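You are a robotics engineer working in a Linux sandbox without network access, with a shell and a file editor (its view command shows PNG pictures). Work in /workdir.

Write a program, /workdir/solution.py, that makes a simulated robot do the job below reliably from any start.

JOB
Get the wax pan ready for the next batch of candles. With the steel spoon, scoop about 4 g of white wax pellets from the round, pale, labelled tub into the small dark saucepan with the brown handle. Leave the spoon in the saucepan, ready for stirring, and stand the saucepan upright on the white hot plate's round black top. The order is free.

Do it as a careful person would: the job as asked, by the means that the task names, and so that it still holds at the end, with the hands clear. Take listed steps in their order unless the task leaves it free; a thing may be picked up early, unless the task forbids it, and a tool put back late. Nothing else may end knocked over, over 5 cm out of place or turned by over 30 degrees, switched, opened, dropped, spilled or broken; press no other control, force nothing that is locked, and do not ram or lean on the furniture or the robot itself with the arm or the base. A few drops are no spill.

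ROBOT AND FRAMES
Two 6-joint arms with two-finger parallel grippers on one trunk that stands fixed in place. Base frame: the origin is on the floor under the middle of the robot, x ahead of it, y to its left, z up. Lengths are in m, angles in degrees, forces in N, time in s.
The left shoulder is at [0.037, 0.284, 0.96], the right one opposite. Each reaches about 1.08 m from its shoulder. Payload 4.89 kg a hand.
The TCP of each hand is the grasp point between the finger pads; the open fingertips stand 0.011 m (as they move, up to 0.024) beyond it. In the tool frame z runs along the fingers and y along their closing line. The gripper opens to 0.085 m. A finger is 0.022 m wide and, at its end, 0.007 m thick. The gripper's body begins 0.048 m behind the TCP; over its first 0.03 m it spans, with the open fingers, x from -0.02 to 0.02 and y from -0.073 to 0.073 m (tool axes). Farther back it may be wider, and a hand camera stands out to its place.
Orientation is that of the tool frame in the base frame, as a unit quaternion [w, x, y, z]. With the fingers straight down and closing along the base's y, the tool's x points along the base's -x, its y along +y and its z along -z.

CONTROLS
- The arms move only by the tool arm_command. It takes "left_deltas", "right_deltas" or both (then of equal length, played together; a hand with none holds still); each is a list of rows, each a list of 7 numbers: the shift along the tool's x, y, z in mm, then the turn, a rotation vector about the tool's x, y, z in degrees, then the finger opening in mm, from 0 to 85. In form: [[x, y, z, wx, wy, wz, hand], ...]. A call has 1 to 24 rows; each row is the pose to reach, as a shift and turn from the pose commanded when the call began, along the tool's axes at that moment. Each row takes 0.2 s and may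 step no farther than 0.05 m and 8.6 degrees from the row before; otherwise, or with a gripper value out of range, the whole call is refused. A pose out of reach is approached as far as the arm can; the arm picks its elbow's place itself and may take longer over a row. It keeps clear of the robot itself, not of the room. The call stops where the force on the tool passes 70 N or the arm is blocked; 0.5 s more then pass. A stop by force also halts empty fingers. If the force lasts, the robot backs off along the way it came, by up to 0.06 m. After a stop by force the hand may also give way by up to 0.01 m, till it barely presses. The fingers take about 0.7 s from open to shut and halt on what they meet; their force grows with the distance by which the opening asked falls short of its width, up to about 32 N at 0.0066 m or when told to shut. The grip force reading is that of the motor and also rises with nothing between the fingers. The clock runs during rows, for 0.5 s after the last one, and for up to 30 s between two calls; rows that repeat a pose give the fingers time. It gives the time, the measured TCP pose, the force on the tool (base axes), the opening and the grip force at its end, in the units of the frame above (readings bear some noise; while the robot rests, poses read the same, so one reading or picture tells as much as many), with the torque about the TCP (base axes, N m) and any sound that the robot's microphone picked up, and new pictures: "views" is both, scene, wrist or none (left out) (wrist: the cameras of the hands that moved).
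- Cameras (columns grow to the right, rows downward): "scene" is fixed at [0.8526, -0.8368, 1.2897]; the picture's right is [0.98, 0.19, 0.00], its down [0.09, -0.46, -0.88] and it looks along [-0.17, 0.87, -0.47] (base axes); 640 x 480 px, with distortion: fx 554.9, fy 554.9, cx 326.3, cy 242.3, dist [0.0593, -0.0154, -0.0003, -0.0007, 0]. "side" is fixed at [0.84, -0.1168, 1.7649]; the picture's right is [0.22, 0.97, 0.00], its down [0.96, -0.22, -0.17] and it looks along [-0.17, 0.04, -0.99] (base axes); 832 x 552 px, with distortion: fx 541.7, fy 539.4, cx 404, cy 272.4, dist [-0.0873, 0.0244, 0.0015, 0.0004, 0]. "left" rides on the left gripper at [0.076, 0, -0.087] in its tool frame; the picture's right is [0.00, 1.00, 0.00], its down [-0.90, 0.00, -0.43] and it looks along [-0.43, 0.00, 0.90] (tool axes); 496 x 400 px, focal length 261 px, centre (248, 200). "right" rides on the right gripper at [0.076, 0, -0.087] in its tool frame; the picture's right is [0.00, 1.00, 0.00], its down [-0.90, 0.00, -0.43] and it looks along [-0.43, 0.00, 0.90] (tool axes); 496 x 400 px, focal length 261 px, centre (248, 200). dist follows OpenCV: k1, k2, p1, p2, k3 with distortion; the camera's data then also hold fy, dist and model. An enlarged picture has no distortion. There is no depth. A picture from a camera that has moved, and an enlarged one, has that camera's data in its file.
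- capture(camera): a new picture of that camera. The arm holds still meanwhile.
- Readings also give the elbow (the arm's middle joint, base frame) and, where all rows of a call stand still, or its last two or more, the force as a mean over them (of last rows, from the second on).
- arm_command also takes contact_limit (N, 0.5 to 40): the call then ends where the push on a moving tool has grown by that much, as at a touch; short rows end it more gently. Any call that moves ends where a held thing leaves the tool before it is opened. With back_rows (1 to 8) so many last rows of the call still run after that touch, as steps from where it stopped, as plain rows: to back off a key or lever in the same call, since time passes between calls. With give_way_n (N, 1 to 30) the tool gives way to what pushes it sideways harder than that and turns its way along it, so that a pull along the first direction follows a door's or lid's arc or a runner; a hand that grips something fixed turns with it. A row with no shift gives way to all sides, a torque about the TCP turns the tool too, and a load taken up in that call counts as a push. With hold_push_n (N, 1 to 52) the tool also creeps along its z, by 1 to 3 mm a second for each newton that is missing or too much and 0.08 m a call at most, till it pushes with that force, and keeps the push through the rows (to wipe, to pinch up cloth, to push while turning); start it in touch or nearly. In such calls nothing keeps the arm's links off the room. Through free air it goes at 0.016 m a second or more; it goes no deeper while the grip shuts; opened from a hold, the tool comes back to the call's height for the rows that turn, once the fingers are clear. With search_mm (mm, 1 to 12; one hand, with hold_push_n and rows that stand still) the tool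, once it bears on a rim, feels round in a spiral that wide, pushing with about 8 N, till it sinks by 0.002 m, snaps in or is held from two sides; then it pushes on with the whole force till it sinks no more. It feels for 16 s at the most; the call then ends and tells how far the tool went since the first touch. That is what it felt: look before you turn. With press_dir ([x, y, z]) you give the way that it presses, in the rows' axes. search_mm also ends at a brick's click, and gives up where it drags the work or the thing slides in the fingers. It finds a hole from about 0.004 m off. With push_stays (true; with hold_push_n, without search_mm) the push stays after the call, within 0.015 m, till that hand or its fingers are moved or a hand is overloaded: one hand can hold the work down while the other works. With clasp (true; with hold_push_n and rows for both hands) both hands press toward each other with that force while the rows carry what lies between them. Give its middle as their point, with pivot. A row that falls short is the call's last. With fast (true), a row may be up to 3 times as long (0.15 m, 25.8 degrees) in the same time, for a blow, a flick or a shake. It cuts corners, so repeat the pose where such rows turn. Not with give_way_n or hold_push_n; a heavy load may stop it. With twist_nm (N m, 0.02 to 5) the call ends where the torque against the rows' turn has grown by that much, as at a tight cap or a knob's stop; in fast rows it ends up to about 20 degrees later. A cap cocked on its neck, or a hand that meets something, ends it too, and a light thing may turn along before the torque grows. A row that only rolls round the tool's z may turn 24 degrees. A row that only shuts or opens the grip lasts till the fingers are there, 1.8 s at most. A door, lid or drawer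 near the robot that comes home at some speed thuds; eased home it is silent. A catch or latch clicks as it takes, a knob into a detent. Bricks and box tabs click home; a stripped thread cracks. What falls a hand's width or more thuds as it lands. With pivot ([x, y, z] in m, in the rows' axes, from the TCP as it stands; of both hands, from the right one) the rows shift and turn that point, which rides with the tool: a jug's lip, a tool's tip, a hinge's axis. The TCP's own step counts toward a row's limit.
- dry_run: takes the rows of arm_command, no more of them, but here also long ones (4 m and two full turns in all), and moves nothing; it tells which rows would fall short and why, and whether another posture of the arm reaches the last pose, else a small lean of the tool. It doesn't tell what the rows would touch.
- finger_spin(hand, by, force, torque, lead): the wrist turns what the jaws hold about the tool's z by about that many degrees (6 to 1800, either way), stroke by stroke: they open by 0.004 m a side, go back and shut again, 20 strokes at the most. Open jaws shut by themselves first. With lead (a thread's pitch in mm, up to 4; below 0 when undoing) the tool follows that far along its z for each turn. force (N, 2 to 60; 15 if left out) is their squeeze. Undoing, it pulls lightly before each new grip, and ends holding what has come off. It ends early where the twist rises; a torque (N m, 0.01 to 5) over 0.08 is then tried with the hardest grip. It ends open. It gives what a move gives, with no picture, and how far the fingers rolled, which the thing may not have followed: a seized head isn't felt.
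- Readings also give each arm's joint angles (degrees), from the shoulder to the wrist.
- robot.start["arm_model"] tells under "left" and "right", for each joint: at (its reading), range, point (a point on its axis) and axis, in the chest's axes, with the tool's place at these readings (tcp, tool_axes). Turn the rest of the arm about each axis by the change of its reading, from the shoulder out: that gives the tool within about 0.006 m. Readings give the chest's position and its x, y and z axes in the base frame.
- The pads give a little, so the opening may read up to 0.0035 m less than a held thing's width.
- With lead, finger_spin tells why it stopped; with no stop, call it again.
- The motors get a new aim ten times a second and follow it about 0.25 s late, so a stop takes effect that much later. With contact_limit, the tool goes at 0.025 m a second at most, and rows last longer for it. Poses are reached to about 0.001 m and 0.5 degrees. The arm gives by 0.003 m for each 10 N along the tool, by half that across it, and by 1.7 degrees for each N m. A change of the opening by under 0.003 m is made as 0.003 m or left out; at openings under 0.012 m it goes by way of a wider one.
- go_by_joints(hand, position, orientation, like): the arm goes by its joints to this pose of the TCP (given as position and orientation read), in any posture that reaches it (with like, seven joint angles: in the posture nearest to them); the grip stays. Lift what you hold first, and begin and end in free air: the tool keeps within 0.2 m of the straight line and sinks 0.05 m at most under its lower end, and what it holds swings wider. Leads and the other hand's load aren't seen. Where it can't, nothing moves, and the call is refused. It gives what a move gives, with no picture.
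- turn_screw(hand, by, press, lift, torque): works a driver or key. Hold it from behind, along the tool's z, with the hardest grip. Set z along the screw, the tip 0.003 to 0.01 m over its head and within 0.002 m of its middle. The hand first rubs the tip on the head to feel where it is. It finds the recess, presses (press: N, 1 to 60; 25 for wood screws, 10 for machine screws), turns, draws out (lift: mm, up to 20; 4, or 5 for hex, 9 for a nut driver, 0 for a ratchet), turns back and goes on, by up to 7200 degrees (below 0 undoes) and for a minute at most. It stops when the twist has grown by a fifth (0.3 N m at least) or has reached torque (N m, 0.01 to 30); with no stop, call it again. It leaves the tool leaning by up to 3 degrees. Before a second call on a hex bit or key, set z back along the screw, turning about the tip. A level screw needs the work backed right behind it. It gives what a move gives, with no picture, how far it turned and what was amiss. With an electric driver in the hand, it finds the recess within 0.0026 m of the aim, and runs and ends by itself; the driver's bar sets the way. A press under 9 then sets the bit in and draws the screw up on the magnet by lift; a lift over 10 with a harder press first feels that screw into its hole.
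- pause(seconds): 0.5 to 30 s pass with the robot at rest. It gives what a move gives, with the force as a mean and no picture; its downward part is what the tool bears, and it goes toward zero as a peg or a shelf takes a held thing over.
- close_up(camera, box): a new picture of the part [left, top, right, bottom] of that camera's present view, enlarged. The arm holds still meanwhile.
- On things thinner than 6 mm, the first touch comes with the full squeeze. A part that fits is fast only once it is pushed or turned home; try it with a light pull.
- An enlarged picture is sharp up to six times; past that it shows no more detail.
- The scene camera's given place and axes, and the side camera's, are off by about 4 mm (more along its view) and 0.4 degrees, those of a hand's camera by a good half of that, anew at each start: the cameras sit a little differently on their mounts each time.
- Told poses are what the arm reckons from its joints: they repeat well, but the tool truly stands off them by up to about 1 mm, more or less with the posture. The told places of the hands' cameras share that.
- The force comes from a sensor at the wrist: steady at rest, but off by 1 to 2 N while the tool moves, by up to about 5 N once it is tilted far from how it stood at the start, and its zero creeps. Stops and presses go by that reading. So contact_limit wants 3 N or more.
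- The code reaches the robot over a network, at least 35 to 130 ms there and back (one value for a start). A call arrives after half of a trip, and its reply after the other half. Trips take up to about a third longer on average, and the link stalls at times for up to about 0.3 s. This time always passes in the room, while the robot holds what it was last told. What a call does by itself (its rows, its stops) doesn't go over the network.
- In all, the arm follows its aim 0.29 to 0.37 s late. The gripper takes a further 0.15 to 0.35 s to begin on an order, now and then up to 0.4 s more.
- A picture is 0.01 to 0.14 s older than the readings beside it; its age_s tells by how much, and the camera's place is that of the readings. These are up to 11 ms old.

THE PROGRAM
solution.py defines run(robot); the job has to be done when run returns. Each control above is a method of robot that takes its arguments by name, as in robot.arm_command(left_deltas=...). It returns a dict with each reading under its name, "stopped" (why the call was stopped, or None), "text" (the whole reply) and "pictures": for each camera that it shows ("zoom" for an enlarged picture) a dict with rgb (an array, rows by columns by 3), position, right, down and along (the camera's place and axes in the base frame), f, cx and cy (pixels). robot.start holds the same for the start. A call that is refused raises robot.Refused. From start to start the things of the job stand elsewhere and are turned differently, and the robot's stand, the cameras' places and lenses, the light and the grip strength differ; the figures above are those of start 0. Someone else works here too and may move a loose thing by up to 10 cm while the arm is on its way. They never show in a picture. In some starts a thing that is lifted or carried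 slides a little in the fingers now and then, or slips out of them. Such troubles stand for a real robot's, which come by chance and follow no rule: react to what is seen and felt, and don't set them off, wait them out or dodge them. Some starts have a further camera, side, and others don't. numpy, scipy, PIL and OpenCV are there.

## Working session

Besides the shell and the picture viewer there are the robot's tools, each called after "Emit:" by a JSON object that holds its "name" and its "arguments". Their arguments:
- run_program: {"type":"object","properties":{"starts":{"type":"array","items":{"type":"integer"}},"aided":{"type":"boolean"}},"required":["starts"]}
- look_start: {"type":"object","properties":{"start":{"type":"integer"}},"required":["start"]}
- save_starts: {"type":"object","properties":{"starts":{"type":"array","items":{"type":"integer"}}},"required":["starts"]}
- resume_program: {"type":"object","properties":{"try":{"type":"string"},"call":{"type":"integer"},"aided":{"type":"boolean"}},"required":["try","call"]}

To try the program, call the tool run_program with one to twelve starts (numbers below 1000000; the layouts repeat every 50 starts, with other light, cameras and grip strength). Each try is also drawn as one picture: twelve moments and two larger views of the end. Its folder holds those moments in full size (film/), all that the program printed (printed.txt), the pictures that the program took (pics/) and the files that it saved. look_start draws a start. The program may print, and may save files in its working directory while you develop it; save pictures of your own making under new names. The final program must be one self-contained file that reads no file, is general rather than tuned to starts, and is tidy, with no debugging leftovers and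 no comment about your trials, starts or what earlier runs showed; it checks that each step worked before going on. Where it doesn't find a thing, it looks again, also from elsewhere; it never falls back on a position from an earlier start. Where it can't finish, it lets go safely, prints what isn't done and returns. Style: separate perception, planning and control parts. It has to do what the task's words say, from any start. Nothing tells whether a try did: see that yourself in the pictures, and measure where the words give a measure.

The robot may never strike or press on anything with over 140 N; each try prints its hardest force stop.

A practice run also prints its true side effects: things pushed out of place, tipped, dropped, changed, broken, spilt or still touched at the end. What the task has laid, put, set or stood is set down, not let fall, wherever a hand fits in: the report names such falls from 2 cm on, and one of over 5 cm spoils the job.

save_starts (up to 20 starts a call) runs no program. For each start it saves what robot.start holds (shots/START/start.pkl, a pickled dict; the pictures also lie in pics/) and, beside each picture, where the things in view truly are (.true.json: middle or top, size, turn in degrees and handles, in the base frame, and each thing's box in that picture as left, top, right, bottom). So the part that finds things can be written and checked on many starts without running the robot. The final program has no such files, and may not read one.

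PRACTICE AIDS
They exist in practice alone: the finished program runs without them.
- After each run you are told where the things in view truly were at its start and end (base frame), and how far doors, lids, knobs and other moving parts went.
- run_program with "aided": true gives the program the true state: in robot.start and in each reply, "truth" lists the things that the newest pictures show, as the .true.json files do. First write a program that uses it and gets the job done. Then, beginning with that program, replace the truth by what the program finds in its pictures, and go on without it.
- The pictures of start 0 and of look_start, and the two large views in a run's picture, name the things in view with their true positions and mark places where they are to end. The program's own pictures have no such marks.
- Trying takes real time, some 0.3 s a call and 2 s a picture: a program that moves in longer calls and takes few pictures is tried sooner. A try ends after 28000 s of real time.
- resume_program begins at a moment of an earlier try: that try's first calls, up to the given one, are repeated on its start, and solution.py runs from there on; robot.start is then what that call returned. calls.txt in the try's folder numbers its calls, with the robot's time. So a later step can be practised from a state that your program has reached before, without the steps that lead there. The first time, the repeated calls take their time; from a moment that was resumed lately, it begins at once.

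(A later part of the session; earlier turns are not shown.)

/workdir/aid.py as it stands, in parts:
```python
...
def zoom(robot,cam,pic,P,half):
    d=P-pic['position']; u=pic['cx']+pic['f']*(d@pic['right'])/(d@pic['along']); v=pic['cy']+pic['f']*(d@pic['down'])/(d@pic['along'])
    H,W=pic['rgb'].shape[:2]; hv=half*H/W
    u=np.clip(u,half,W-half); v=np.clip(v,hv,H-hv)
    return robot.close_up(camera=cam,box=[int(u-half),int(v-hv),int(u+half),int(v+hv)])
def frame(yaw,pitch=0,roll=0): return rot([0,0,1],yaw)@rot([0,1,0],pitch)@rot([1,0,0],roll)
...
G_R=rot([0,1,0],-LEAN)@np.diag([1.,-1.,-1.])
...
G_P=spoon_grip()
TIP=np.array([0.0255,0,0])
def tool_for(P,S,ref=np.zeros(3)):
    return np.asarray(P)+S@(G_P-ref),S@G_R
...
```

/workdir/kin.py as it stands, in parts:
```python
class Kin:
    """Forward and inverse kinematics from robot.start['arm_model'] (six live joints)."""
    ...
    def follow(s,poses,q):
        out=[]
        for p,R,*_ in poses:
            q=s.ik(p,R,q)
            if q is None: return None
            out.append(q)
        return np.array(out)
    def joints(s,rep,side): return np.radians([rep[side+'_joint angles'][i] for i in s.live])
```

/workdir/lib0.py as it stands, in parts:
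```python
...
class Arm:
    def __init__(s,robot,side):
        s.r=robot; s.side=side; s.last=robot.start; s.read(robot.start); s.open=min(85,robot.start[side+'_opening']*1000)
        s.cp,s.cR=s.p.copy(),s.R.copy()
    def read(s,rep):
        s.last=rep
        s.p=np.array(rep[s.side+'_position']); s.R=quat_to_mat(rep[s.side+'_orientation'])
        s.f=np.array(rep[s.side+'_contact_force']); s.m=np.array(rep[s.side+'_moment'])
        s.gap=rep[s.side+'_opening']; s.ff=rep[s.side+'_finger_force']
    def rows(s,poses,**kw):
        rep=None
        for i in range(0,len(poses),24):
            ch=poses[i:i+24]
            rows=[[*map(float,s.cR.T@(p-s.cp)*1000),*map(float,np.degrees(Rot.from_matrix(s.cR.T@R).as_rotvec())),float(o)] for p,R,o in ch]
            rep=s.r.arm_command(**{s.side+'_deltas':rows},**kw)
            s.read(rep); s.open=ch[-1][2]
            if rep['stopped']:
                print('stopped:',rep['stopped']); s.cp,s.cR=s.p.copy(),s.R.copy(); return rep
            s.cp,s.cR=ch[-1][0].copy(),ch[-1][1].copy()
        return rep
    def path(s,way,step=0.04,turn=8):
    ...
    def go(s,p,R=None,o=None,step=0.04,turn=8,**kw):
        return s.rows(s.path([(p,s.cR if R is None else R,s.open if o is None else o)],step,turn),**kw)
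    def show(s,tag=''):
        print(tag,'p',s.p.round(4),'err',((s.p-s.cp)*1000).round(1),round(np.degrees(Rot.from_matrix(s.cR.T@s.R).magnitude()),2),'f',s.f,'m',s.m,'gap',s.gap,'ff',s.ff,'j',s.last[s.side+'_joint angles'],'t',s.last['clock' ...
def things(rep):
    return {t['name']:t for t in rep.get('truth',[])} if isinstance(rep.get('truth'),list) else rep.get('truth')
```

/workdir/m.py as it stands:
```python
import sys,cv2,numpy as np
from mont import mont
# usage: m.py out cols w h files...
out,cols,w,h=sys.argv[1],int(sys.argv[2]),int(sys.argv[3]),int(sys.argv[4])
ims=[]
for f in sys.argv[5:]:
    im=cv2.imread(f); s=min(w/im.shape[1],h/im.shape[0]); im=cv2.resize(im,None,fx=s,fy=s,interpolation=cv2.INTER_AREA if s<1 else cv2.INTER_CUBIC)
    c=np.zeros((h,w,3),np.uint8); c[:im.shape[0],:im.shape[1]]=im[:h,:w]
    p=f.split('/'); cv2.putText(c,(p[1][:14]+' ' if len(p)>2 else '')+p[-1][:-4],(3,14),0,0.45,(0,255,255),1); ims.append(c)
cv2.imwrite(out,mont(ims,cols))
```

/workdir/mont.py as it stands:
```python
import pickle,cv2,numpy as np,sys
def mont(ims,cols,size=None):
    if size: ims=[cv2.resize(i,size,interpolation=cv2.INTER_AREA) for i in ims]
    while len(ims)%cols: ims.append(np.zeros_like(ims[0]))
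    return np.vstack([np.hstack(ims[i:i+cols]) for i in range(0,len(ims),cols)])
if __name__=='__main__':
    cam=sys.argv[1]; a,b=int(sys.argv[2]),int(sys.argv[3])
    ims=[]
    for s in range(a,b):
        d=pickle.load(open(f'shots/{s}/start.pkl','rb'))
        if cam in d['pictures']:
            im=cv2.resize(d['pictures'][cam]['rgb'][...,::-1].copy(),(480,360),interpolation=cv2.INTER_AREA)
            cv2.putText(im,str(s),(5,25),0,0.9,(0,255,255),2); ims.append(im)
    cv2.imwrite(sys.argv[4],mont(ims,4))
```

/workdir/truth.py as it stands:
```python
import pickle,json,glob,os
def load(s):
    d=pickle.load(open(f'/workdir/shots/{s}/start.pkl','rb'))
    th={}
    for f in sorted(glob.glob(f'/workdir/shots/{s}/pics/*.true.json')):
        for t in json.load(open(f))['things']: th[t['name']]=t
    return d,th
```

View /workdir/tmp/m.png

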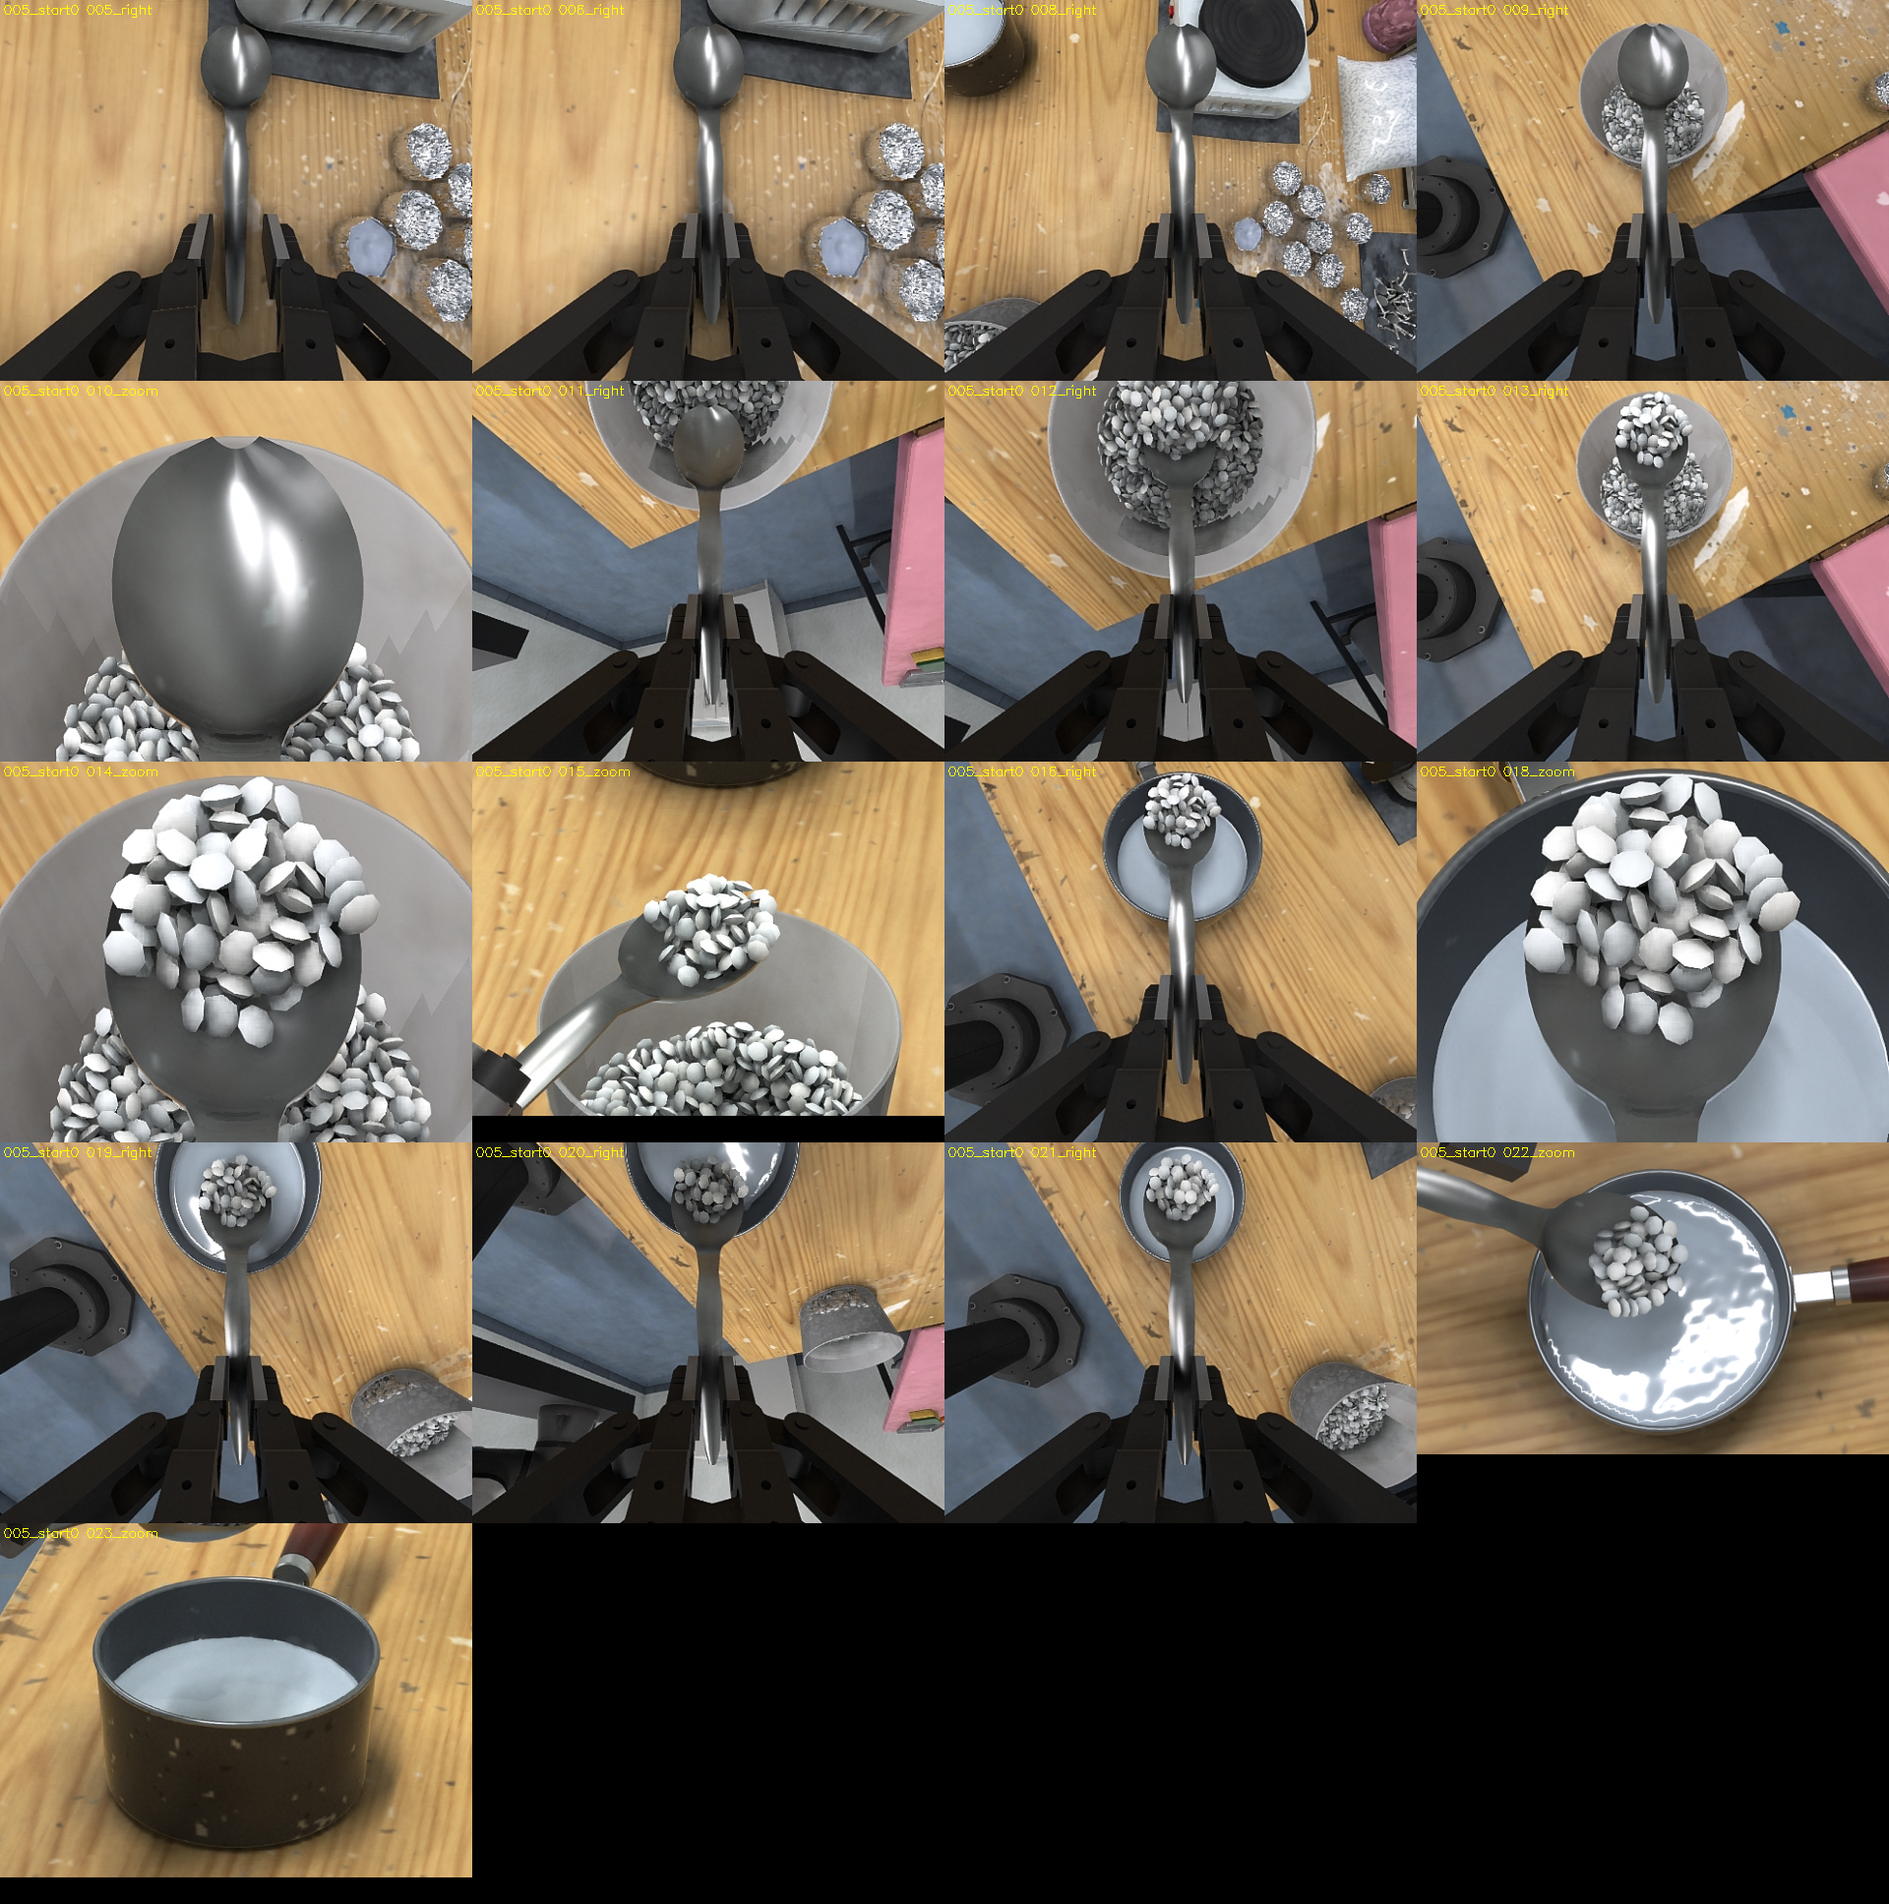

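```bash
cd /workdir; cat runs/005_start0/calls.txt | tr '\n' ';'; cat > p1.py <<'E'
def run(robot):
    print([k for k in robot.start if 'left' not in k and 'right' not in k])
    R=Arm(robot,'right'); L=Arm(robot,'left'); R.open=0
    yaw=60; d=frame(yaw)[:,0]
    def at(c,r,z,pitch,roll=0): return (*tool_for(np.r_[c[:2]+r*d[:2],z],frame(yaw,pitch,roll),TIP),0)
    c=np.array([0.78,-0.19])
    R.rows(R.path([at(c,0.0,0.88,0)],step=0.015))
    for i in range(8):
        r=robot.pause(seconds=10); print(r['right_mean force'],r['right_moment'],r['left_mean force'])
    B=lambda: R.p-R.R@G_R.T@G_P
    for pitch in (20,40,55,70,85,100):
        R.rows(R.path([at(c,0.0,0.80 if pitch>30 else 0.83,pitch)],step=0.01,turn=4)+[at(c,0.0,0.80 if pitch>30 else 0.83,pitch)]*5,views='wrist'); R.show(str(pitch))
    r=robot.capture(camera='scene'); zoom(robot,'scene',r['pictures']['scene'],np.r_[c,0.76],50)
    R.rows(R.path([at(c,0.0,0.88,0)],step=0.015))
    for i in range(4):
        r=robot.pause(seconds=10); print(r['right_mean force'],r['right_moment'],r['left_mean force'])
E
cat lib0.py kin.py aid.py p1.py > solution.py
```

```text
1 3.1 s arm_command;2 4.9 s arm_command;3 8.0 s arm_command;4 8.9 s arm_command;5 10.7 s arm_command;6 12.0 s arm_command;7 13.3 s arm_command;8 15.6 s arm_command;9 15.6 s close_up;10 18.3 s arm_command;11 21.1 s arm_command;12 24.8 s arm_command;13 24.9 s close_up;14 24.9 s close_up;15 30.0 s arm_command;16 30.1 s close_up;17 32.4 s arm_command;18 34.9 s arm_command;19 36.8 s arm_command;20 36.9 s close_up;21 37.0 s close_up;
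```

Emit:
{"name": "resume_program", "arguments": {"try": "005_start0", "call": 13}}

```text
start 0: the program ran to its end; ended at 171 s after 22 calls; force stops 0; side effects: spoon is still touched; something was spilt; picture: runs/006_start0/film.png
truly, at the start (base frame, m): steel spoon middle [0.9, -0.194, 0.769], turned -91.0 degrees; wax pellet tub middle [0.752, -0.339, 0.798], turned -12.0 degrees; wax pan middle [0.714, -0.006, 0.793], turned 83.0 degrees; hot plate ring top [0.973, -0.039, 0.826], turned -91.0 degrees
truly, at the end (base frame, m): steel spoon middle [0.728, -0.28, 0.828], turned -119.0 degrees; wax pellet tub middle [0.756, -0.339, 0.8], turned -7.0 degrees; wax pan middle [0.714, -0.006, 0.793], turned 83.0 degrees; hot plate ring top [0.973, -0.039, 0.826], turned -91.0 degrees; wax-filled foil mould middle [0.982, -0.241, 0.767], turned 92.0 degrees; foil mould middle [0.979, -0.428, 0.767], turned 57.0 degrees; hot plate knob middle [0.885, -0.066, 0.792], turned to -0.0 degrees (shut 0.0, open 240.0); foil mould middle [1.02, -0.223, 0.767], turned 127.0 degrees; foil mould middle [1.041, -0.27, 0.767], turned -71.0 degrees; foil mould middle [1.056, -0.379, 0.767], turned -120.0 degrees; foil mould middle [1.057, -0.42, 0.767], turned -82.0 degrees; foil mould middle [1.036, -0.177, 0.767], turned 144.0 degrees; foil mould middle [1.074, -0.245, 0.767], turned -88.0 degrees; foil mould middle [1.085, -0.285, 0.767], turned 54.0 degrees; foil mould middle [1.068, -0.204, 0.767], turned -136.0 degrees; hot plate middle [0.968, -0.038, 0.794], turned -89.0 degrees
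truly, parts that move: hot plate knob turns from 0 (shut) to 240 (open) degrees: 0 at the start, 0 to 0 on the way, -0 at the end
['stopped', 'text', 'clock', 'chest position', 'chest axes', '3.54 times; it has an f, cx and cy of its own', 'pictures', 'arm_model']
[-0.7, 0.61, -1.03] [-0.04, -0.13, -0.07] [-0.03, 1.12, 0.73]
[-0.67, 0.7, -1.05] [0.01, -0.14, -0.05] [-0.03, 1.11, 0.74]
[-0.65, 0.72, -1.03] [-0.06, -0.12, -0.07] [0.01, 1.12, 0.75]
[-0.65, 0.75, -1.02] [-0.05, -0.12, -0.06] [0.01, 1.12, 0.73]
[-0.67, 0.7, -1.04] [-0.03, -0.11, -0.05] [0.03, 1.18, 0.79]
[-0.6, 0.76, -1.06] [-0.05, -0.09, -0.05] [0.06, 1.21, 0.78]
[-0.63, 0.75, -1.05] [-0.04, -0.11, -0.04] [0.07, 1.15, 0.82]
[-0.64, 0.72, -0.98] [-0.04, -0.13, -0.07] [0.02, 1.11, 0.81]
20 p [ 0.7213 -0.2924  0.8897] err [ 0.4 -0.  -0.4] 0.28 f [-0.5  0.9 -0.7] m [-0.1  -0.07 -0.02] gap 0.0103 ff 32.2 j [-4.5, 28.3, 0.0, 95.3, 128.8, 79.4, 116.1] t 114.6
40 p [ 0.7346 -0.2687  0.8966] err [-0.1 -0.3 -0.3] 0.47 f [-0.1  0.3 -0.1] m [-0.06  0.01 -0.01] gap 0.0103 ff 31.8 j [3.9, 35.4, 0.0, 79.2, 110.0, 96.9, 124.4] t 117.5
55 p [ 0.7497 -0.2443  0.9164] err [ 0.9 -0.3 -0.6] 0.29 f [-0.2  0.2 -0.3] m [-0.04  0.   -0.03] gap 0.0103 ff 31.7 j [9.4, 43.9, 0.0, 61.0, 89.6, 107.6, 131.9] t 120.1
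70 p [ 0.7652 -0.2163  0.928 ] err [ 0.2 -0.4 -1.2] 0.09 f [-0.8 -0.1  0.3] m [ 0.06 -0.1  -0.01] gap 0.0103 ff 31.7 j [14.0, 57.4, 0.0, 35.9, 64.7, 116.2, 141.0] t 122.6
85 p [ 0.7746 -0.2004  0.9305] err [ -7.7 -14.3  -2. ] 6.99 f [-1.2  0.   1. ] m [ 0.1  -0.15  0.03] gap 0.0103 ff 31.9 j [16.1, 74.4, 0.0, 3.1, 40.9, 120.0, 146.3] t 124.0
100 p [ 0.7732 -0.2009  0.9293] err [-26.1 -44.4   2.5] 21.75 f [-0.9  0.3  1. ] m [ 0.1  -0.12  0.04] gap 0.0103 ff 31.4 j [16.1, 73.6, 0.0, 5.2, 41.8, 120.0, 146.4] t 124.9
[-1.7, 3.68, 14.51] [0.16, -0.17, -0.12] [-0.22, 0.06, 0.48]
[-2.19, 2.17, 13.29] [0.16, -0.18, -0.1] [-0.21, 0.08, 0.42]
[-2.04, 1.93, 12.79] [0.17, -0.19, -0.11] [-0.26, 0.09, 0.41]
[-2.2, 1.82, 12.07] [0.18, -0.19, -0.14] [-0.27, 0.1, 0.41]
```

```bash
cd /workdir; ls runs/006_start0/pics/*.png | xargs -n1 basename | tr '\n' ' '; python3 m.py tmp/m.png 4 400 323 $(ls runs/006_start0/pics/*{right,zoom}.png | sort | tail -n 7) runs/006_start0/film/11*.png
```

```text
018_zoom.png 036_right.png 037_right.png 038_right.png 040_right.png 041_right.png 042_right.png 043_scene.png 044_zoom.png 
```

View /workdir/tmp/m.png

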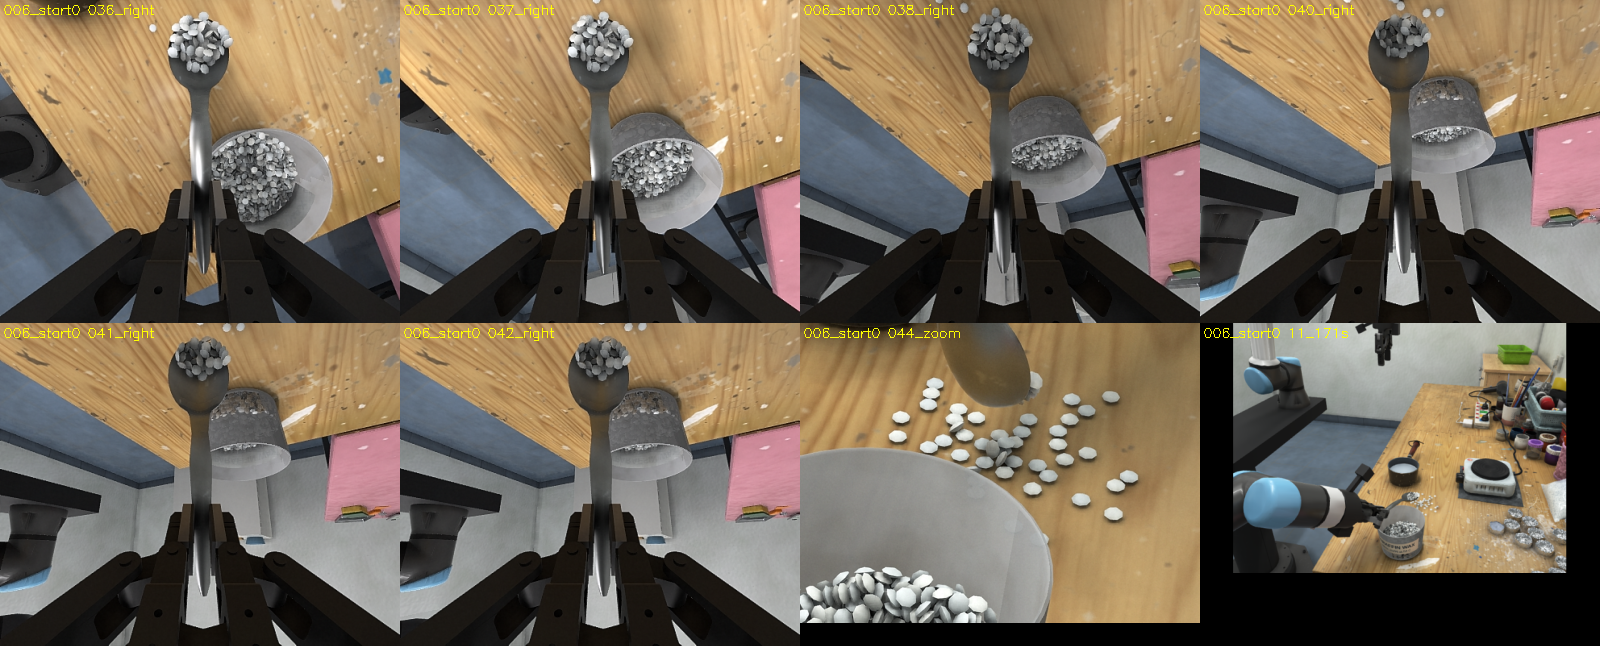

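```bash
cd /workdir; python3 - <<'E'
s=open('lib0.py').read()
s=s.replace("""            if rep['stopped']:
                print('stopped:',rep['stopped']); s.cp,s.cR=s.p.copy(),s.R.copy(); return rep
""","""            off=np.linalg.norm(s.p-ch[-1][0]); ang=np.degrees(Rot.from_matrix(ch[-1][1].T@s.R).magnitude())
            if rep['stopped'] or off>0.006 or ang>3:
                print('stopped:',str(rep['stopped'])[:60],round(off,4),round(ang,1),[l for l in rep['text'].split('\\n') if not l.startswith(('left_','right','chest','clock','stopped'))][:1] if not rep['stopped'] else '')
                s.cp,s.cR=s.p.copy(),s.R.copy(); return rep
""")
s=s.replace("s.cp,s.cR=s.p.copy(),s.R.copy()\n    def read","s.cp,s.cR=s.p.copy(),s.R.copy()\n    def read")
open('lib0.py','w').write(s)
E
cat > p1.py <<'E'
def run(robot):
    R=Arm(robot,'right'); R.open=0
    tub=np.array([0.752,-0.339])
    yaw=60; d=frame(yaw)[:,0]
    def at(c,r,z,pitch,roll=0): return (*tool_for(np.r_[c[:2]+r*d[:2],z+DZ],frame(yaw,pitch,roll),TIP),0)
    def seg(a,b,n): return [at(tub,*(np.array(a)+(np.array(b)-np.array(a))*k/n)) for k in range(1,n+1)]
    R.rows(seg((0.02,0.88-DZ,0),(-0.005,0.85,60),10)+seg((-0.005,0.85,60),(-0.005,0.80,60),3))
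    R.rows(seg((-0.005,0.80,60),(0.005,0.772,58),5)+seg((0.005,0.772,58),(0.038,0.773,43),6))
    R.rows(seg((0.038,0.773,43),(0.041,0.79,33),4)+seg((0.041,0.79,33),(0.042,0.81,23),4)+seg((0.042,0.81,23),(0.042,0.845,5),6)+seg((0.042,0.845,5),(0.03,0.89-DZ,0),6))
    R.rows(seg((0.03,0.89-DZ,0),(0.03,0.88-DZ,0),3))
    for i in range(8):
        r=robot.pause(seconds=3); print(r['clock'],r['right_mean force'],r['right_moment'],r['left_mean force'])
E
(cat lib0.py kin.py aid.py; echo "DZ=0.0"; cat p1.py) > solution.py
```

```text
(no output)
```

Emit:
{"name": "resume_program", "arguments": {"try": "005_start0", "call": 8}}

```text
start 0: the program ran to its end; ended at 56 s after 12 calls; force stops 0; side effects: spoon is still touched; something was spilt; picture: runs/007_start0/film.png
truly, at the start (base frame, m): steel spoon middle [0.9, -0.194, 0.769], turned -91.0 degrees; wax pellet tub middle [0.752, -0.339, 0.798], turned -12.0 degrees; wax pan middle [0.714, -0.006, 0.793], turned 83.0 degrees; hot plate ring top [0.973, -0.039, 0.826], turned -91.0 degrees
truly, at the end (base frame, m): steel spoon middle [0.724, -0.387, 0.875], turned -119.0 degrees; wax pellet tub middle [0.758, -0.327, 0.798], turned -12.0 degrees; wax pan middle [0.714, -0.006, 0.793], turned 83.0 degrees; hot plate ring top [0.973, -0.039, 0.826], turned -91.0 degrees; foil mould middle [0.979, -0.428, 0.767], turned 57.0 degrees; wax-filled foil mould middle [0.982, -0.241, 0.767], turned 92.0 degrees; foil mould middle [1.057, -0.42, 0.767], turned -82.0 degrees; foil mould middle [1.056, -0.379, 0.767], turned -120.0 degrees; foil mould middle [1.041, -0.27, 0.767], turned -71.0 degrees; foil mould middle [1.02, -0.223, 0.767], turned 127.0 degrees; hot plate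 knob middle [0.885, -0.066, 0.792], turned to -0.0 degrees (shut 0.0, open 240.0); foil mould middle [1.095, -0.363, 0.767], turned 136.0 degrees; foil mould middle [1.085, -0.285, 0.767], turned 54.0 degrees; foil mould middle [1.074, -0.245, 0.767], turned -88.0 degrees; foil mould middle [1.036, -0.177, 0.767], turned 144.0 degrees; foil mould middle [1.116, -0.326, 0.767], turned 18.0 degrees
truly, parts that move: hot plate knob turns from 0 (shut) to 240 (open) degrees: 0 at the start, 0 to 0 on the way, -0 at the end
31.4 [-1.01, 0.61, -0.87] [-0.05, -0.11, -0.02] [0.43, -0.2, 0.85]
34.9 [-0.98, 0.65, -0.88] [-0.02, -0.15, -0.04] [0.41, -0.19, 0.85]
38.5 [-1.0, 0.67, -0.87] [-0.1, -0.13, -0.07] [0.42, -0.21, 0.87]
42.0 [-0.97, 0.71, -0.91] [-0.04, -0.16, -0.06] [0.41, -0.22, 0.88]
45.5 [-0.97, 0.75, -0.91] [-0.07, -0.12, -0.03] [0.42, -0.21, 0.87]
49.1 [-0.96, 0.73, -0.84] [-0.07, -0.13, -0.06] [0.44, -0.21, 0.86]
52.6 [-0.94, 0.73, -0.85] [-0.09, -0.17, -0.08] [0.45, -0.2, 0.88]
56.1 [-0.95, 0.76, -0.88] [-0.01, -0.13, -0.04] [0.46, -0.19, 0.89]
```

```bash
cd /workdir; (cat lib0.py kin.py aid.py; echo "DZ=0.025"; cat p1.py) > solution.py
```

```text
(no output)
```

Emit:
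{"name": "resume_program", "arguments": {"try": "005_start0", "call": 8}}

```text
start 0: the program ran to its end; ended at 56 s after 12 calls; force stops 0; side effects: spoon is still touched; picture: runs/008_start0/film.png
truly, at the start (base frame, m): steel spoon middle [0.9, -0.194, 0.769], turned -91.0 degrees; wax pellet tub middle [0.752, -0.339, 0.798], turned -12.0 degrees; wax pan middle [0.714, -0.006, 0.793], turned 83.0 degrees; hot plate ring top [0.973, -0.039, 0.826], turned -91.0 degrees
truly, at the end (base frame, m): steel spoon middle [0.724, -0.387, 0.874], turned -119.0 degrees; wax pellet tub middle [0.752, -0.339, 0.798], turned -12.0 degrees; wax pan middle [0.714, -0.006, 0.793], turned 83.0 degrees; hot plate ring top [0.973, -0.039, 0.826], turned -91.0 degrees; foil mould middle [0.979, -0.428, 0.767], turned 57.0 degrees; wax-filled foil mould middle [0.982, -0.241, 0.767], turned 92.0 degrees; foil mould middle [1.057, -0.42, 0.767], turned -82.0 degrees; foil mould middle [1.056, -0.379, 0.767], turned -120.0 degrees; foil mould middle [1.041, -0.27, 0.767], turned -71.0 degrees; foil mould middle [1.02, -0.223, 0.767], turned 127.0 degrees; hot plate knob middle [0.885, -0.066, 0.792], turned to -0.0 degrees (shut 0.0, open 240.0); foil mould middle [1.095, -0.363, 0.767], turned 136.0 degrees; foil mould middle [1.085, -0.285, 0.767], turned 54.0 degrees; foil mould middle [1.074, -0.245, 0.767], turned -88.0 degrees; foil mould middle [1.036, -0.177, 0.767], turned 144.0 degrees; foil mould middle [1.116, -0.326, 0.767], turned 18.0 degrees
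truly, parts that move: hot plate knob turns from 0 (shut) to 240 (open) degrees: -0 at the start, -0 to -0 on the way, -0 at the end
31.4 [-1.02, 0.56, -0.67] [-0.04, -0.1, -0.02] [0.08, 0.39, 0.93]
34.9 [-0.99, 0.59, -0.69] [-0.02, -0.14, -0.04] [0.05, 0.39, 0.94]
38.5 [-1.0, 0.62, -0.68] [-0.09, -0.13, -0.07] [0.07, 0.37, 0.95]
42.0 [-0.98, 0.65, -0.72] [-0.04, -0.15, -0.06] [0.05, 0.37, 0.96]
45.5 [-0.98, 0.7, -0.71] [-0.06, -0.11, -0.03] [0.07, 0.37, 0.96]
49.1 [-0.97, 0.67, -0.65] [-0.07, -0.12, -0.06] [0.09, 0.37, 0.94]
52.6 [-0.94, 0.67, -0.65] [-0.09, -0.16, -0.07] [0.1, 0.38, 0.97]
56.1 [-0.96, 0.7, -0.68] [-0.01, -0.12, -0.04] [0.11, 0.39, 0.97]
```

```bash
cd /workdir; python3 - <<'E'
s=open('p1.py').read()
i=s.index("    R.rows(seg((0.03,0.89-DZ,0),(0.03,0.88-DZ,0),3))")
s=s[:i]+"""    for k in range(3):
        R.rows(seg((0.03,0.89-DZ,0),(0.03,0.97-DZ,0),10)+seg((0.03,0.97-DZ,0),(0.03,0.89-DZ,0),10))
        F=[]
        for i in range(4):
            r=robot.pause(seconds=1.5); F.append(r['right_mean force'])
        print(r['clock'],np.mean(F,0).round(3))
    r=robot.capture(camera='right'); robot.close_up(camera='right',box=[178,0,318,113]); robot.close_up(camera='side',box=[170,270,370,403])
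"""
open('p1.py','w').write(s)
E
(cat lib0.py kin.py aid.py; echo "DZ=0.0"; cat p1.py) > solution.py
```

```text
(no output)
```

Emit:
{"name": "resume_program", "arguments": {"try": "005_start0", "call": 8}}

```text
start 0: the program ran to its end; ended at 65 s after 21 calls; force stops 0; side effects: spoon is still touched; picture: runs/009_start0/film.png
truly, at the start (base frame, m): steel spoon middle [0.9, -0.194, 0.769], turned -91.0 degrees; wax pellet tub middle [0.752, -0.339, 0.798], turned -12.0 degrees; wax pan middle [0.714, -0.006, 0.793], turned 83.0 degrees; hot plate ring top [0.973, -0.039, 0.826], turned -91.0 degrees
truly, at the end (base frame, m): steel spoon middle [0.724, -0.387, 0.884], turned -119.0 degrees; wax pellet tub middle [0.759, -0.326, 0.798], turned -12.0 degrees; wax pan middle [0.714, -0.006, 0.793], turned 83.0 degrees; hot plate ring top [0.973, -0.039, 0.826], turned -91.0 degrees; foil mould middle [0.979, -0.428, 0.767], turned 57.0 degrees; wax-filled foil mould middle [0.982, -0.241, 0.767], turned 92.0 degrees; foil mould middle [1.057, -0.42, 0.767], turned -82.0 degrees; foil mould middle [1.056, -0.379, 0.767], turned -120.0 degrees; foil mould middle [1.041, -0.27, 0.767], turned -71.0 degrees; foil mould middle [1.02, -0.223, 0.767], turned 127.0 degrees; hot plate knob middle [0.885, -0.066, 0.792], turned to -0.0 degrees (shut 0.0, open 240.0); foil mould middle [1.095, -0.363, 0.767], turned 136.0 degrees; foil mould middle [1.085, -0.285, 0.767], turned 54.0 degrees; foil mould middle [1.074, -0.245, 0.767], turned -88.0 degrees; foil mould middle [1.036, -0.177, 0.767], turned 144.0 degrees; foil mould middle [1.116, -0.326, 0.767], turned 18.0 degrees
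truly, parts that move: hot plate knob turns from 0 (shut) to 240 (open) degrees: -0 at the start, -0 to -0 on the way, -0 at the end
39.4 [-0.55   0.818 -0.538]
52.3 [-0.645  0.525 -0.467]
65.2 [-0.367  0.628 -0.462]
```

```bash
cd /workdir; (cat lib0.py kin.py aid.py; echo "DZ=0.025"; cat p1.py) > solution.py
```

```text
(no output)
```

Emit:
{"name": "resume_program", "arguments": {"try": "005_start0", "call": 8}}

```text
start 0: the program ran to its end; ended at 65 s after 21 calls; force stops 0; side effects: spoon is still touched; picture: runs/010_start0/film.png
truly, at the start (base frame, m): steel spoon middle [0.9, -0.194, 0.769], turned -91.0 degrees; wax pellet tub middle [0.752, -0.339, 0.798], turned -12.0 degrees; wax pan middle [0.714, -0.006, 0.793], turned 83.0 degrees; hot plate ring top [0.973, -0.039, 0.826], turned -91.0 degrees
truly, at the end (base frame, m): steel spoon middle [0.724, -0.387, 0.883], turned -119.0 degrees; wax pellet tub middle [0.752, -0.339, 0.798], turned -12.0 degrees; wax pan middle [0.714, -0.006, 0.793], turned 83.0 degrees; hot plate ring top [0.973, -0.039, 0.826], turned -91.0 degrees; foil mould middle [0.979, -0.428, 0.767], turned 57.0 degrees; wax-filled foil mould middle [0.982, -0.241, 0.767], turned 92.0 degrees; foil mould middle [1.057, -0.42, 0.767], turned -82.0 degrees; foil mould middle [1.056, -0.379, 0.767], turned -120.0 degrees; foil mould middle [1.041, -0.27, 0.767], turned -71.0 degrees; foil mould middle [1.02, -0.223, 0.767], turned 127.0 degrees; hot plate knob middle [0.885, -0.066, 0.792], turned to -0.0 degrees (shut 0.0, open 240.0); foil mould middle [1.095, -0.363, 0.767], turned 136.0 degrees; foil mould middle [1.085, -0.285, 0.767], turned 54.0 degrees; foil mould middle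 [1.074, -0.245, 0.767], turned -88.0 degrees; foil mould middle [1.036, -0.177, 0.767], turned 144.0 degrees; foil mould middle [1.116, -0.326, 0.767], turned 18.0 degrees
truly, parts that move: hot plate knob turns from 0 (shut) to 240 (open) degrees: -0 at the start, -0 to -0 on the way, -0 at the end
39.4 [-0.475  0.663 -0.338]
52.3 [-0.628  0.532 -0.428]
65.2 [-0.342  0.625 -0.42 ]
```

```bash
cd /workdir; python3 m.py tmp/m.png 2 620 450 $(ls runs/009_start0/pics/*zoom.png | tail -2) $(ls runs/010_start0/pics/*zoom.png | tail -2)
```

```text
(no output)
```

View /workdir/tmp/m.png

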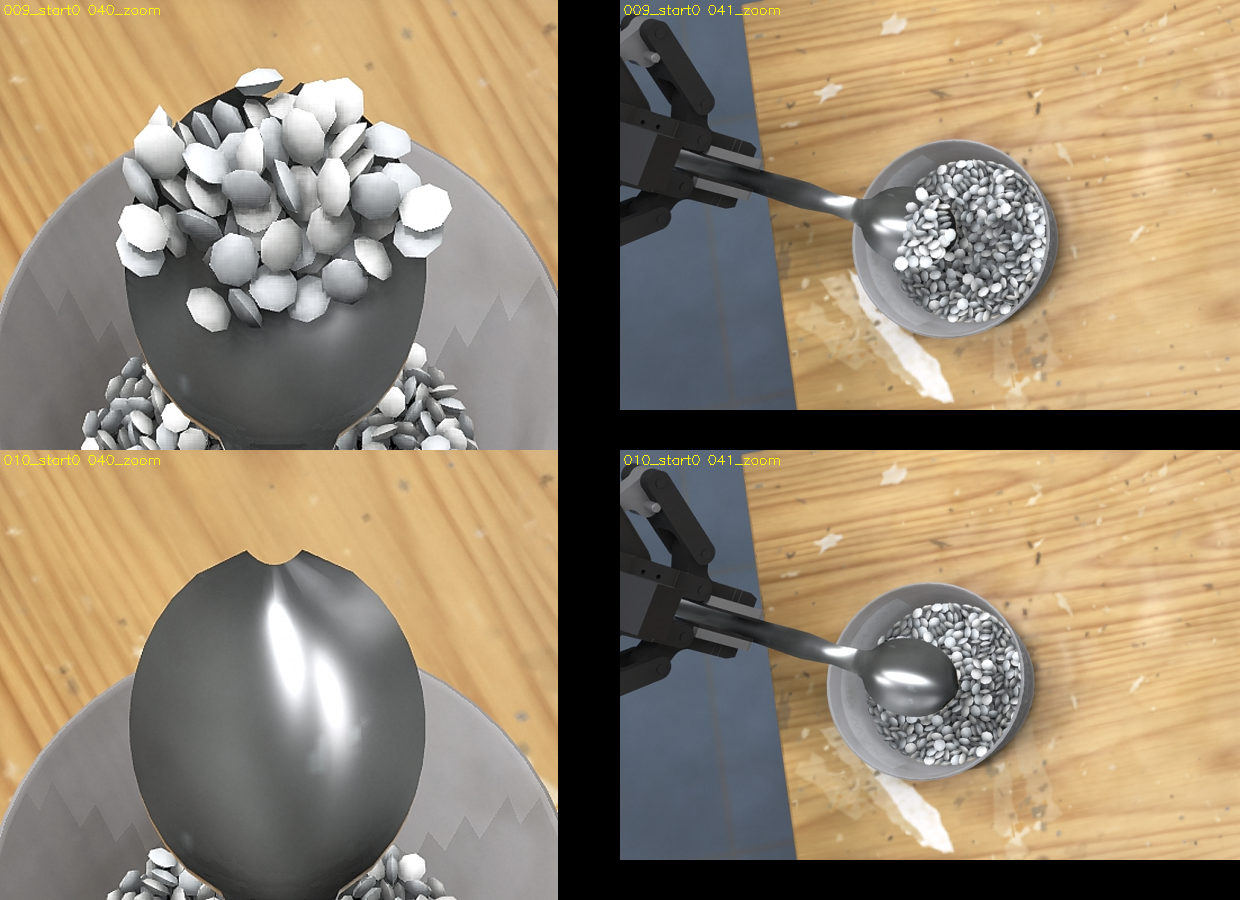

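```bash
cd /workdir; cat > p1.py <<'E'
STROKES=[
 [(-0.005,0.80,60),(0.005,0.772,58),(0.038,0.773,43),(0.041,0.79,33)],
 [(0.000,0.80,45),(0.016,0.784,45),(0.033,0.768,45),(0.040,0.79,32)],
 [(-0.012,0.80,55),(0.005,0.778,52),(0.036,0.777,40),(0.041,0.79,32)],
 [(-0.012,0.80,62),(0.002,0.768,60),(0.030,0.766,48),(0.040,0.79,32)],
]
def run(robot):
    R=Arm(robot,'right'); R.open=0
    tub=np.array([0.752,-0.339]); log=[]
    def at(c,r,z,pitch,yaw): return (*tool_for(np.r_[c[:2]+r*frame(yaw)[:2,0],z],frame(yaw,pitch),TIP),0)
    def seg(a,b,n):
        rv=Rot.from_matrix(a[1].T@b[1]).as_rotvec()
        return [(a[0]+(b[0]-a[0])*k/n,a[1]@Rot.from_rotvec(rv*k/n).as_matrix(),0) for k in range(1,n+1)]
    def to(b,n): return R.rows(seg((R.cp,R.cR),b,n))
    def tubnow():
        r=robot.capture(camera='side'); return np.array(things(r)['wax pellet tub']['centre'][:2])
    W=np.array([0.752,-0.339])
    for k,st in enumerate(STROKES):
        yaw=[120,60,90,75][k]
        tub=tubnow(); t0=tub.copy()
        P=[at(tub,r,z+DZ,p,yaw) for r,z,p in st+[(0.042,0.81,23),(0.042,0.845,5)]]
        to(at(tub,0.0,0.88,20,yaw),14)
        to(at(tub,st[0][0],0.85,st[0][2],yaw),8); to(P[0],4)
        R.rows(seg(P[0],P[1],6)); t1=tubnow()
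        R.rows(seg(P[1],P[2],8)); t2=tubnow()
        R.rows(seg(P[2],P[3],6)+seg(P[3],P[4],5)+seg(P[4],P[5],6)); t3=tubnow()
        print(k,'tub moved',[round(float(np.linalg.norm(t-t0))*1000) for t in (t1,t2,t3)])
        to(at(tub,0.03,0.89,0,yaw),6)
        a=at(W,0.03,0.89,0,90); b=at(W,0.03,0.97,0,90)
        to(a,10)
        robot.close_up(camera='right',box=[178,0,318,113])
        F=[]
        for c in range(9):
            R.rows(seg(a,b,10)+seg(b,a,10))
            F.append([robot.pause(seconds=1.0)['right_mean force'] for i in range(3)])
        log.append(F)
        spot=np.array([[0.70,-0.20],[0.82,-0.21],[0.92,-0.22],[0.87,-0.34]][k])
        to(at(spot,0.0,0.89,0,110),12)
        to(at(spot,0.0,0.86,45,110),12)
        to(at(spot,0.0,0.80,60,110),8)
        for pch,r in ((75,-0.0),(90,0.01),(105,0.02),(115,0.02)):
            to(at(spot,r,0.79,pch,110),6)
            robot.close_up(camera='right',box=[178,0,318,113])
        to(at(spot,0.0,0.87,60,110),10); to(at(spot,0.0,0.90,0,110),10)
    R.go([0.6,-0.45,1.05])
    robot.close_up(camera='side',box=[230,270,440,480])
    pickle.dump(log,open('forces.pkl','wb'))
E
(cat lib0.py kin.py aid.py; echo "DZ=0.0"; cat p1.py) > solution.py
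cat > t.py <<'E'
exec(open('lib0.py').read()); exec(open('kin.py').read()); exec(open('aid.py').read())
from truth import load
d,th=load(0)
k=Kin(d,'right'); a=Arm(type('r',(),{'start':d}),'right')
def at(c,r,z,pitch,yaw): return (*tool_for(np.r_[c[:2]+r*frame(yaw)[:2,0],z],frame(yaw,pitch),TIP),0)
for spot in [[0.70,-0.20],[0.82,-0.21],[0.92,-0.22],[0.87,-0.34]]:
  for yaw in (90,110,130):
    spot=np.array(spot)
    Q=k.follow(a.path([at(spot,0,.89,0,yaw),at(spot,0,.8,60,yaw),at(spot,0.02,.79,115,yaw)]),k.joints(d,'right')); print(spot,yaw,None if Q is None else (np.degrees(Q.min(0)).round(),np.degrees(Q.max(0)).round()))
E
python3 t.py
```

```text
[ 0.7 -0.2] 90 (array([-16.,   0.,  10.,  14.,  59.,   5.]), array([ 32.,  80., 100., 118., 148., 169.]))
[ 0.7 -0.2] 110 (array([-12.,   2.,  63.,  54.,  63.,   5.]), array([ 35.,  55.,  99., 123., 164., 155.]))
[ 0.7 -0.2] 130 (array([-8.,  4., 53., 77., 69.,  4.]), array([ 36.,  53., 100., 180., 172.,  67.]))
[ 0.82 -0.21] 90 None
[ 0.82 -0.21] 110 (array([-11.,   3.,  41.,  55.,  63.,   5.]), array([ 30.,  66.,  97., 116., 168., 144.]))
[ 0.82 -0.21] 130 None
[ 0.92 -0.22] 90 None
[ 0.92 -0.22] 110 None
[ 0.92 -0.22] 130 None
[ 0.87 -0.34] 90 None
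[ 0.87 -0.34] 110 None
[ 0.87 -0.34] 130 None
```

```bash
cd /workdir; sed -i 's/np.array(\[\[0.70,-0.20\],\[0.82,-0.21\],\[0.92,-0.22\],\[0.87,-0.34\]\]\[k\])/np.array([[0.66,-0.21],[0.745,-0.20],[0.82,-0.23],[0.81,-0.14]][k])/; s/box=\[230,270,440,480\]/box=[270,260,450,400]/' p1.py; (cat lib0.py kin.py aid.py; echo "DZ=0.0"; cat p1.py) > solution.py
```

```text
(no output)
```

Emit:
{"name": "resume_program", "arguments": {"try": "005_start0", "call": 8, "aided": true}}

```text
start 0: the program ran to its end; ended at 524 s after 250 calls; force stops 0; side effects: spilled 9 ml or g; spoon is still touched; something was spilt; picture: runs/011_start0/film.png
truly, at the start (base frame, m): steel spoon middle [0.9, -0.194, 0.769], turned -91.0 degrees; wax pellet tub middle [0.752, -0.339, 0.798], turned -12.0 degrees; wax pan middle [0.714, -0.006, 0.793], turned 83.0 degrees; hot plate ring top [0.973, -0.039, 0.826], turned -91.0 degrees
truly, at the end (base frame, m): steel spoon middle [0.582, -0.406, 1.029], turned -68.0 degrees; wax pellet tub middle [0.75, -0.311, 0.798], turned -13.0 degrees; wax pan middle [0.714, -0.006, 0.793], turned 83.0 degrees; hot plate ring top [0.973, -0.039, 0.826], turned -91.0 degrees
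truly, parts that move: hot plate knob turns from 0 (shut) to 240 (open) degrees: -0 at the start, -0 to -0 on the way, -0 at the end
0 tub moved [0, 14, 14]
1 tub moved [0, 4, 4]
2 tub moved [0, 0, 0]
3 tub moved [0, 15, 15]
```

```bash
cd /workdir; (cat lib0.py kin.py aid.py; echo "DZ=0.03"; cat p1.py) > solution.py
```

```text
(no output)
```

Emit:
{"name": "resume_program", "arguments": {"try": "005_start0", "call": 8, "aided": true}}

```text
start 0: the program ran to its end; ended at 525 s after 250 calls; force stops 0; side effects: spoon is still touched; picture: runs/012_start0/film.png
truly, at the start (base frame, m): steel spoon middle [0.9, -0.194, 0.769], turned -91.0 degrees; wax pellet tub middle [0.752, -0.339, 0.798], turned -12.0 degrees; wax pan middle [0.714, -0.006, 0.793], turned 83.0 degrees; hot plate ring top [0.973, -0.039, 0.826], turned -91.0 degrees
truly, at the end (base frame, m): steel spoon middle [0.582, -0.406, 1.025], turned -68.0 degrees; wax pellet tub middle [0.752, -0.339, 0.798], turned -12.0 degrees; wax pan middle [0.714, -0.006, 0.793], turned 83.0 degrees; hot plate ring top [0.973, -0.039, 0.826], turned -91.0 degrees
truly, parts that move: hot plate knob turns from 0 (shut) to 240 (open) degrees: -0 at the start, -0 to -0 on the way, -0 at the end
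0 tub moved [0, 0, 0]
1 tub moved [0, 0, 0]
2 tub moved [0, 0, 0]
3 tub moved [0, 0, 0]
```

```bash
cd /workdir; ls runs/011_start0; python3 - <<'E'
import pickle,numpy as np,glob
a=np.array(pickle.load(open(glob.glob('runs/011_start0/**/forces.pkl',recursive=True)[0],'rb'))); b=np.array(pickle.load(open(glob.glob('runs/012_start0/**/forces.pkl',recursive=True)[0],'rb')))
np.set_printoptions(precision=3,suppress=True,linewidth=150)
for k in range(len(a)): print(k,(a[k]-b[k]).mean(1).T)
E
tail -1 runs/011_start0/calls.txt runs/012_start0/calls.txt; python3 m.py tmp/m.png 5 370 300 $(ls runs/011_start0/pics/*zoom.png | tail -21 | head -20)
```

```text
calls.txt
film
film.png
forces.pkl
pics
printed.txt
solution.py
0 [[ 0.083  0.14  -0.113  0.167  0.203  0.007  0.427  0.063  0.077]
 [ 0.077 -0.197  0.037 -0.08  -0.13  -0.07  -0.087 -0.373 -0.083]
 [ 0.017 -0.193 -0.023  0.043  0.31   0.063 -0.31  -0.323 -0.067]]
1 [[ 0.14  -0.043 -0.01  -0.013 -0.047 -0.15   0.27  -0.07   0.083]
 [-0.01   0.05   0.293 -0.323 -0.24   0.023 -0.327 -0.067  0.057]
 [-0.06  -0.153 -0.05  -0.037  0.3    0.107 -0.067 -0.113 -0.08 ]]
2 [[ 0.417 -0.27  -0.467 -0.387 -0.23  -0.223 -0.137 -0.583  0.197]
 [ 0.257  0.09   0.297  0.163 -0.007 -0.153  0.523  0.36   0.353]
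 [ 0.13   0.07   0.46  -0.063  0.47  -0.093 -0.27   0.147 -0.32 ]]
3 [[-0.08  -0.087 -0.43  -0.053 -0.11  -0.057 -0.067 -0.037 -0.007]
 [-0.14   0.137  0.04   0.053  0.367  0.007 -0.153 -0.08  -0.003]
 [-0.01  -0.257 -0.123 -0.147 -0.26   0.217  0.31  -0.017 -0.01 ]]tail: option used in invalid context -- 1
```

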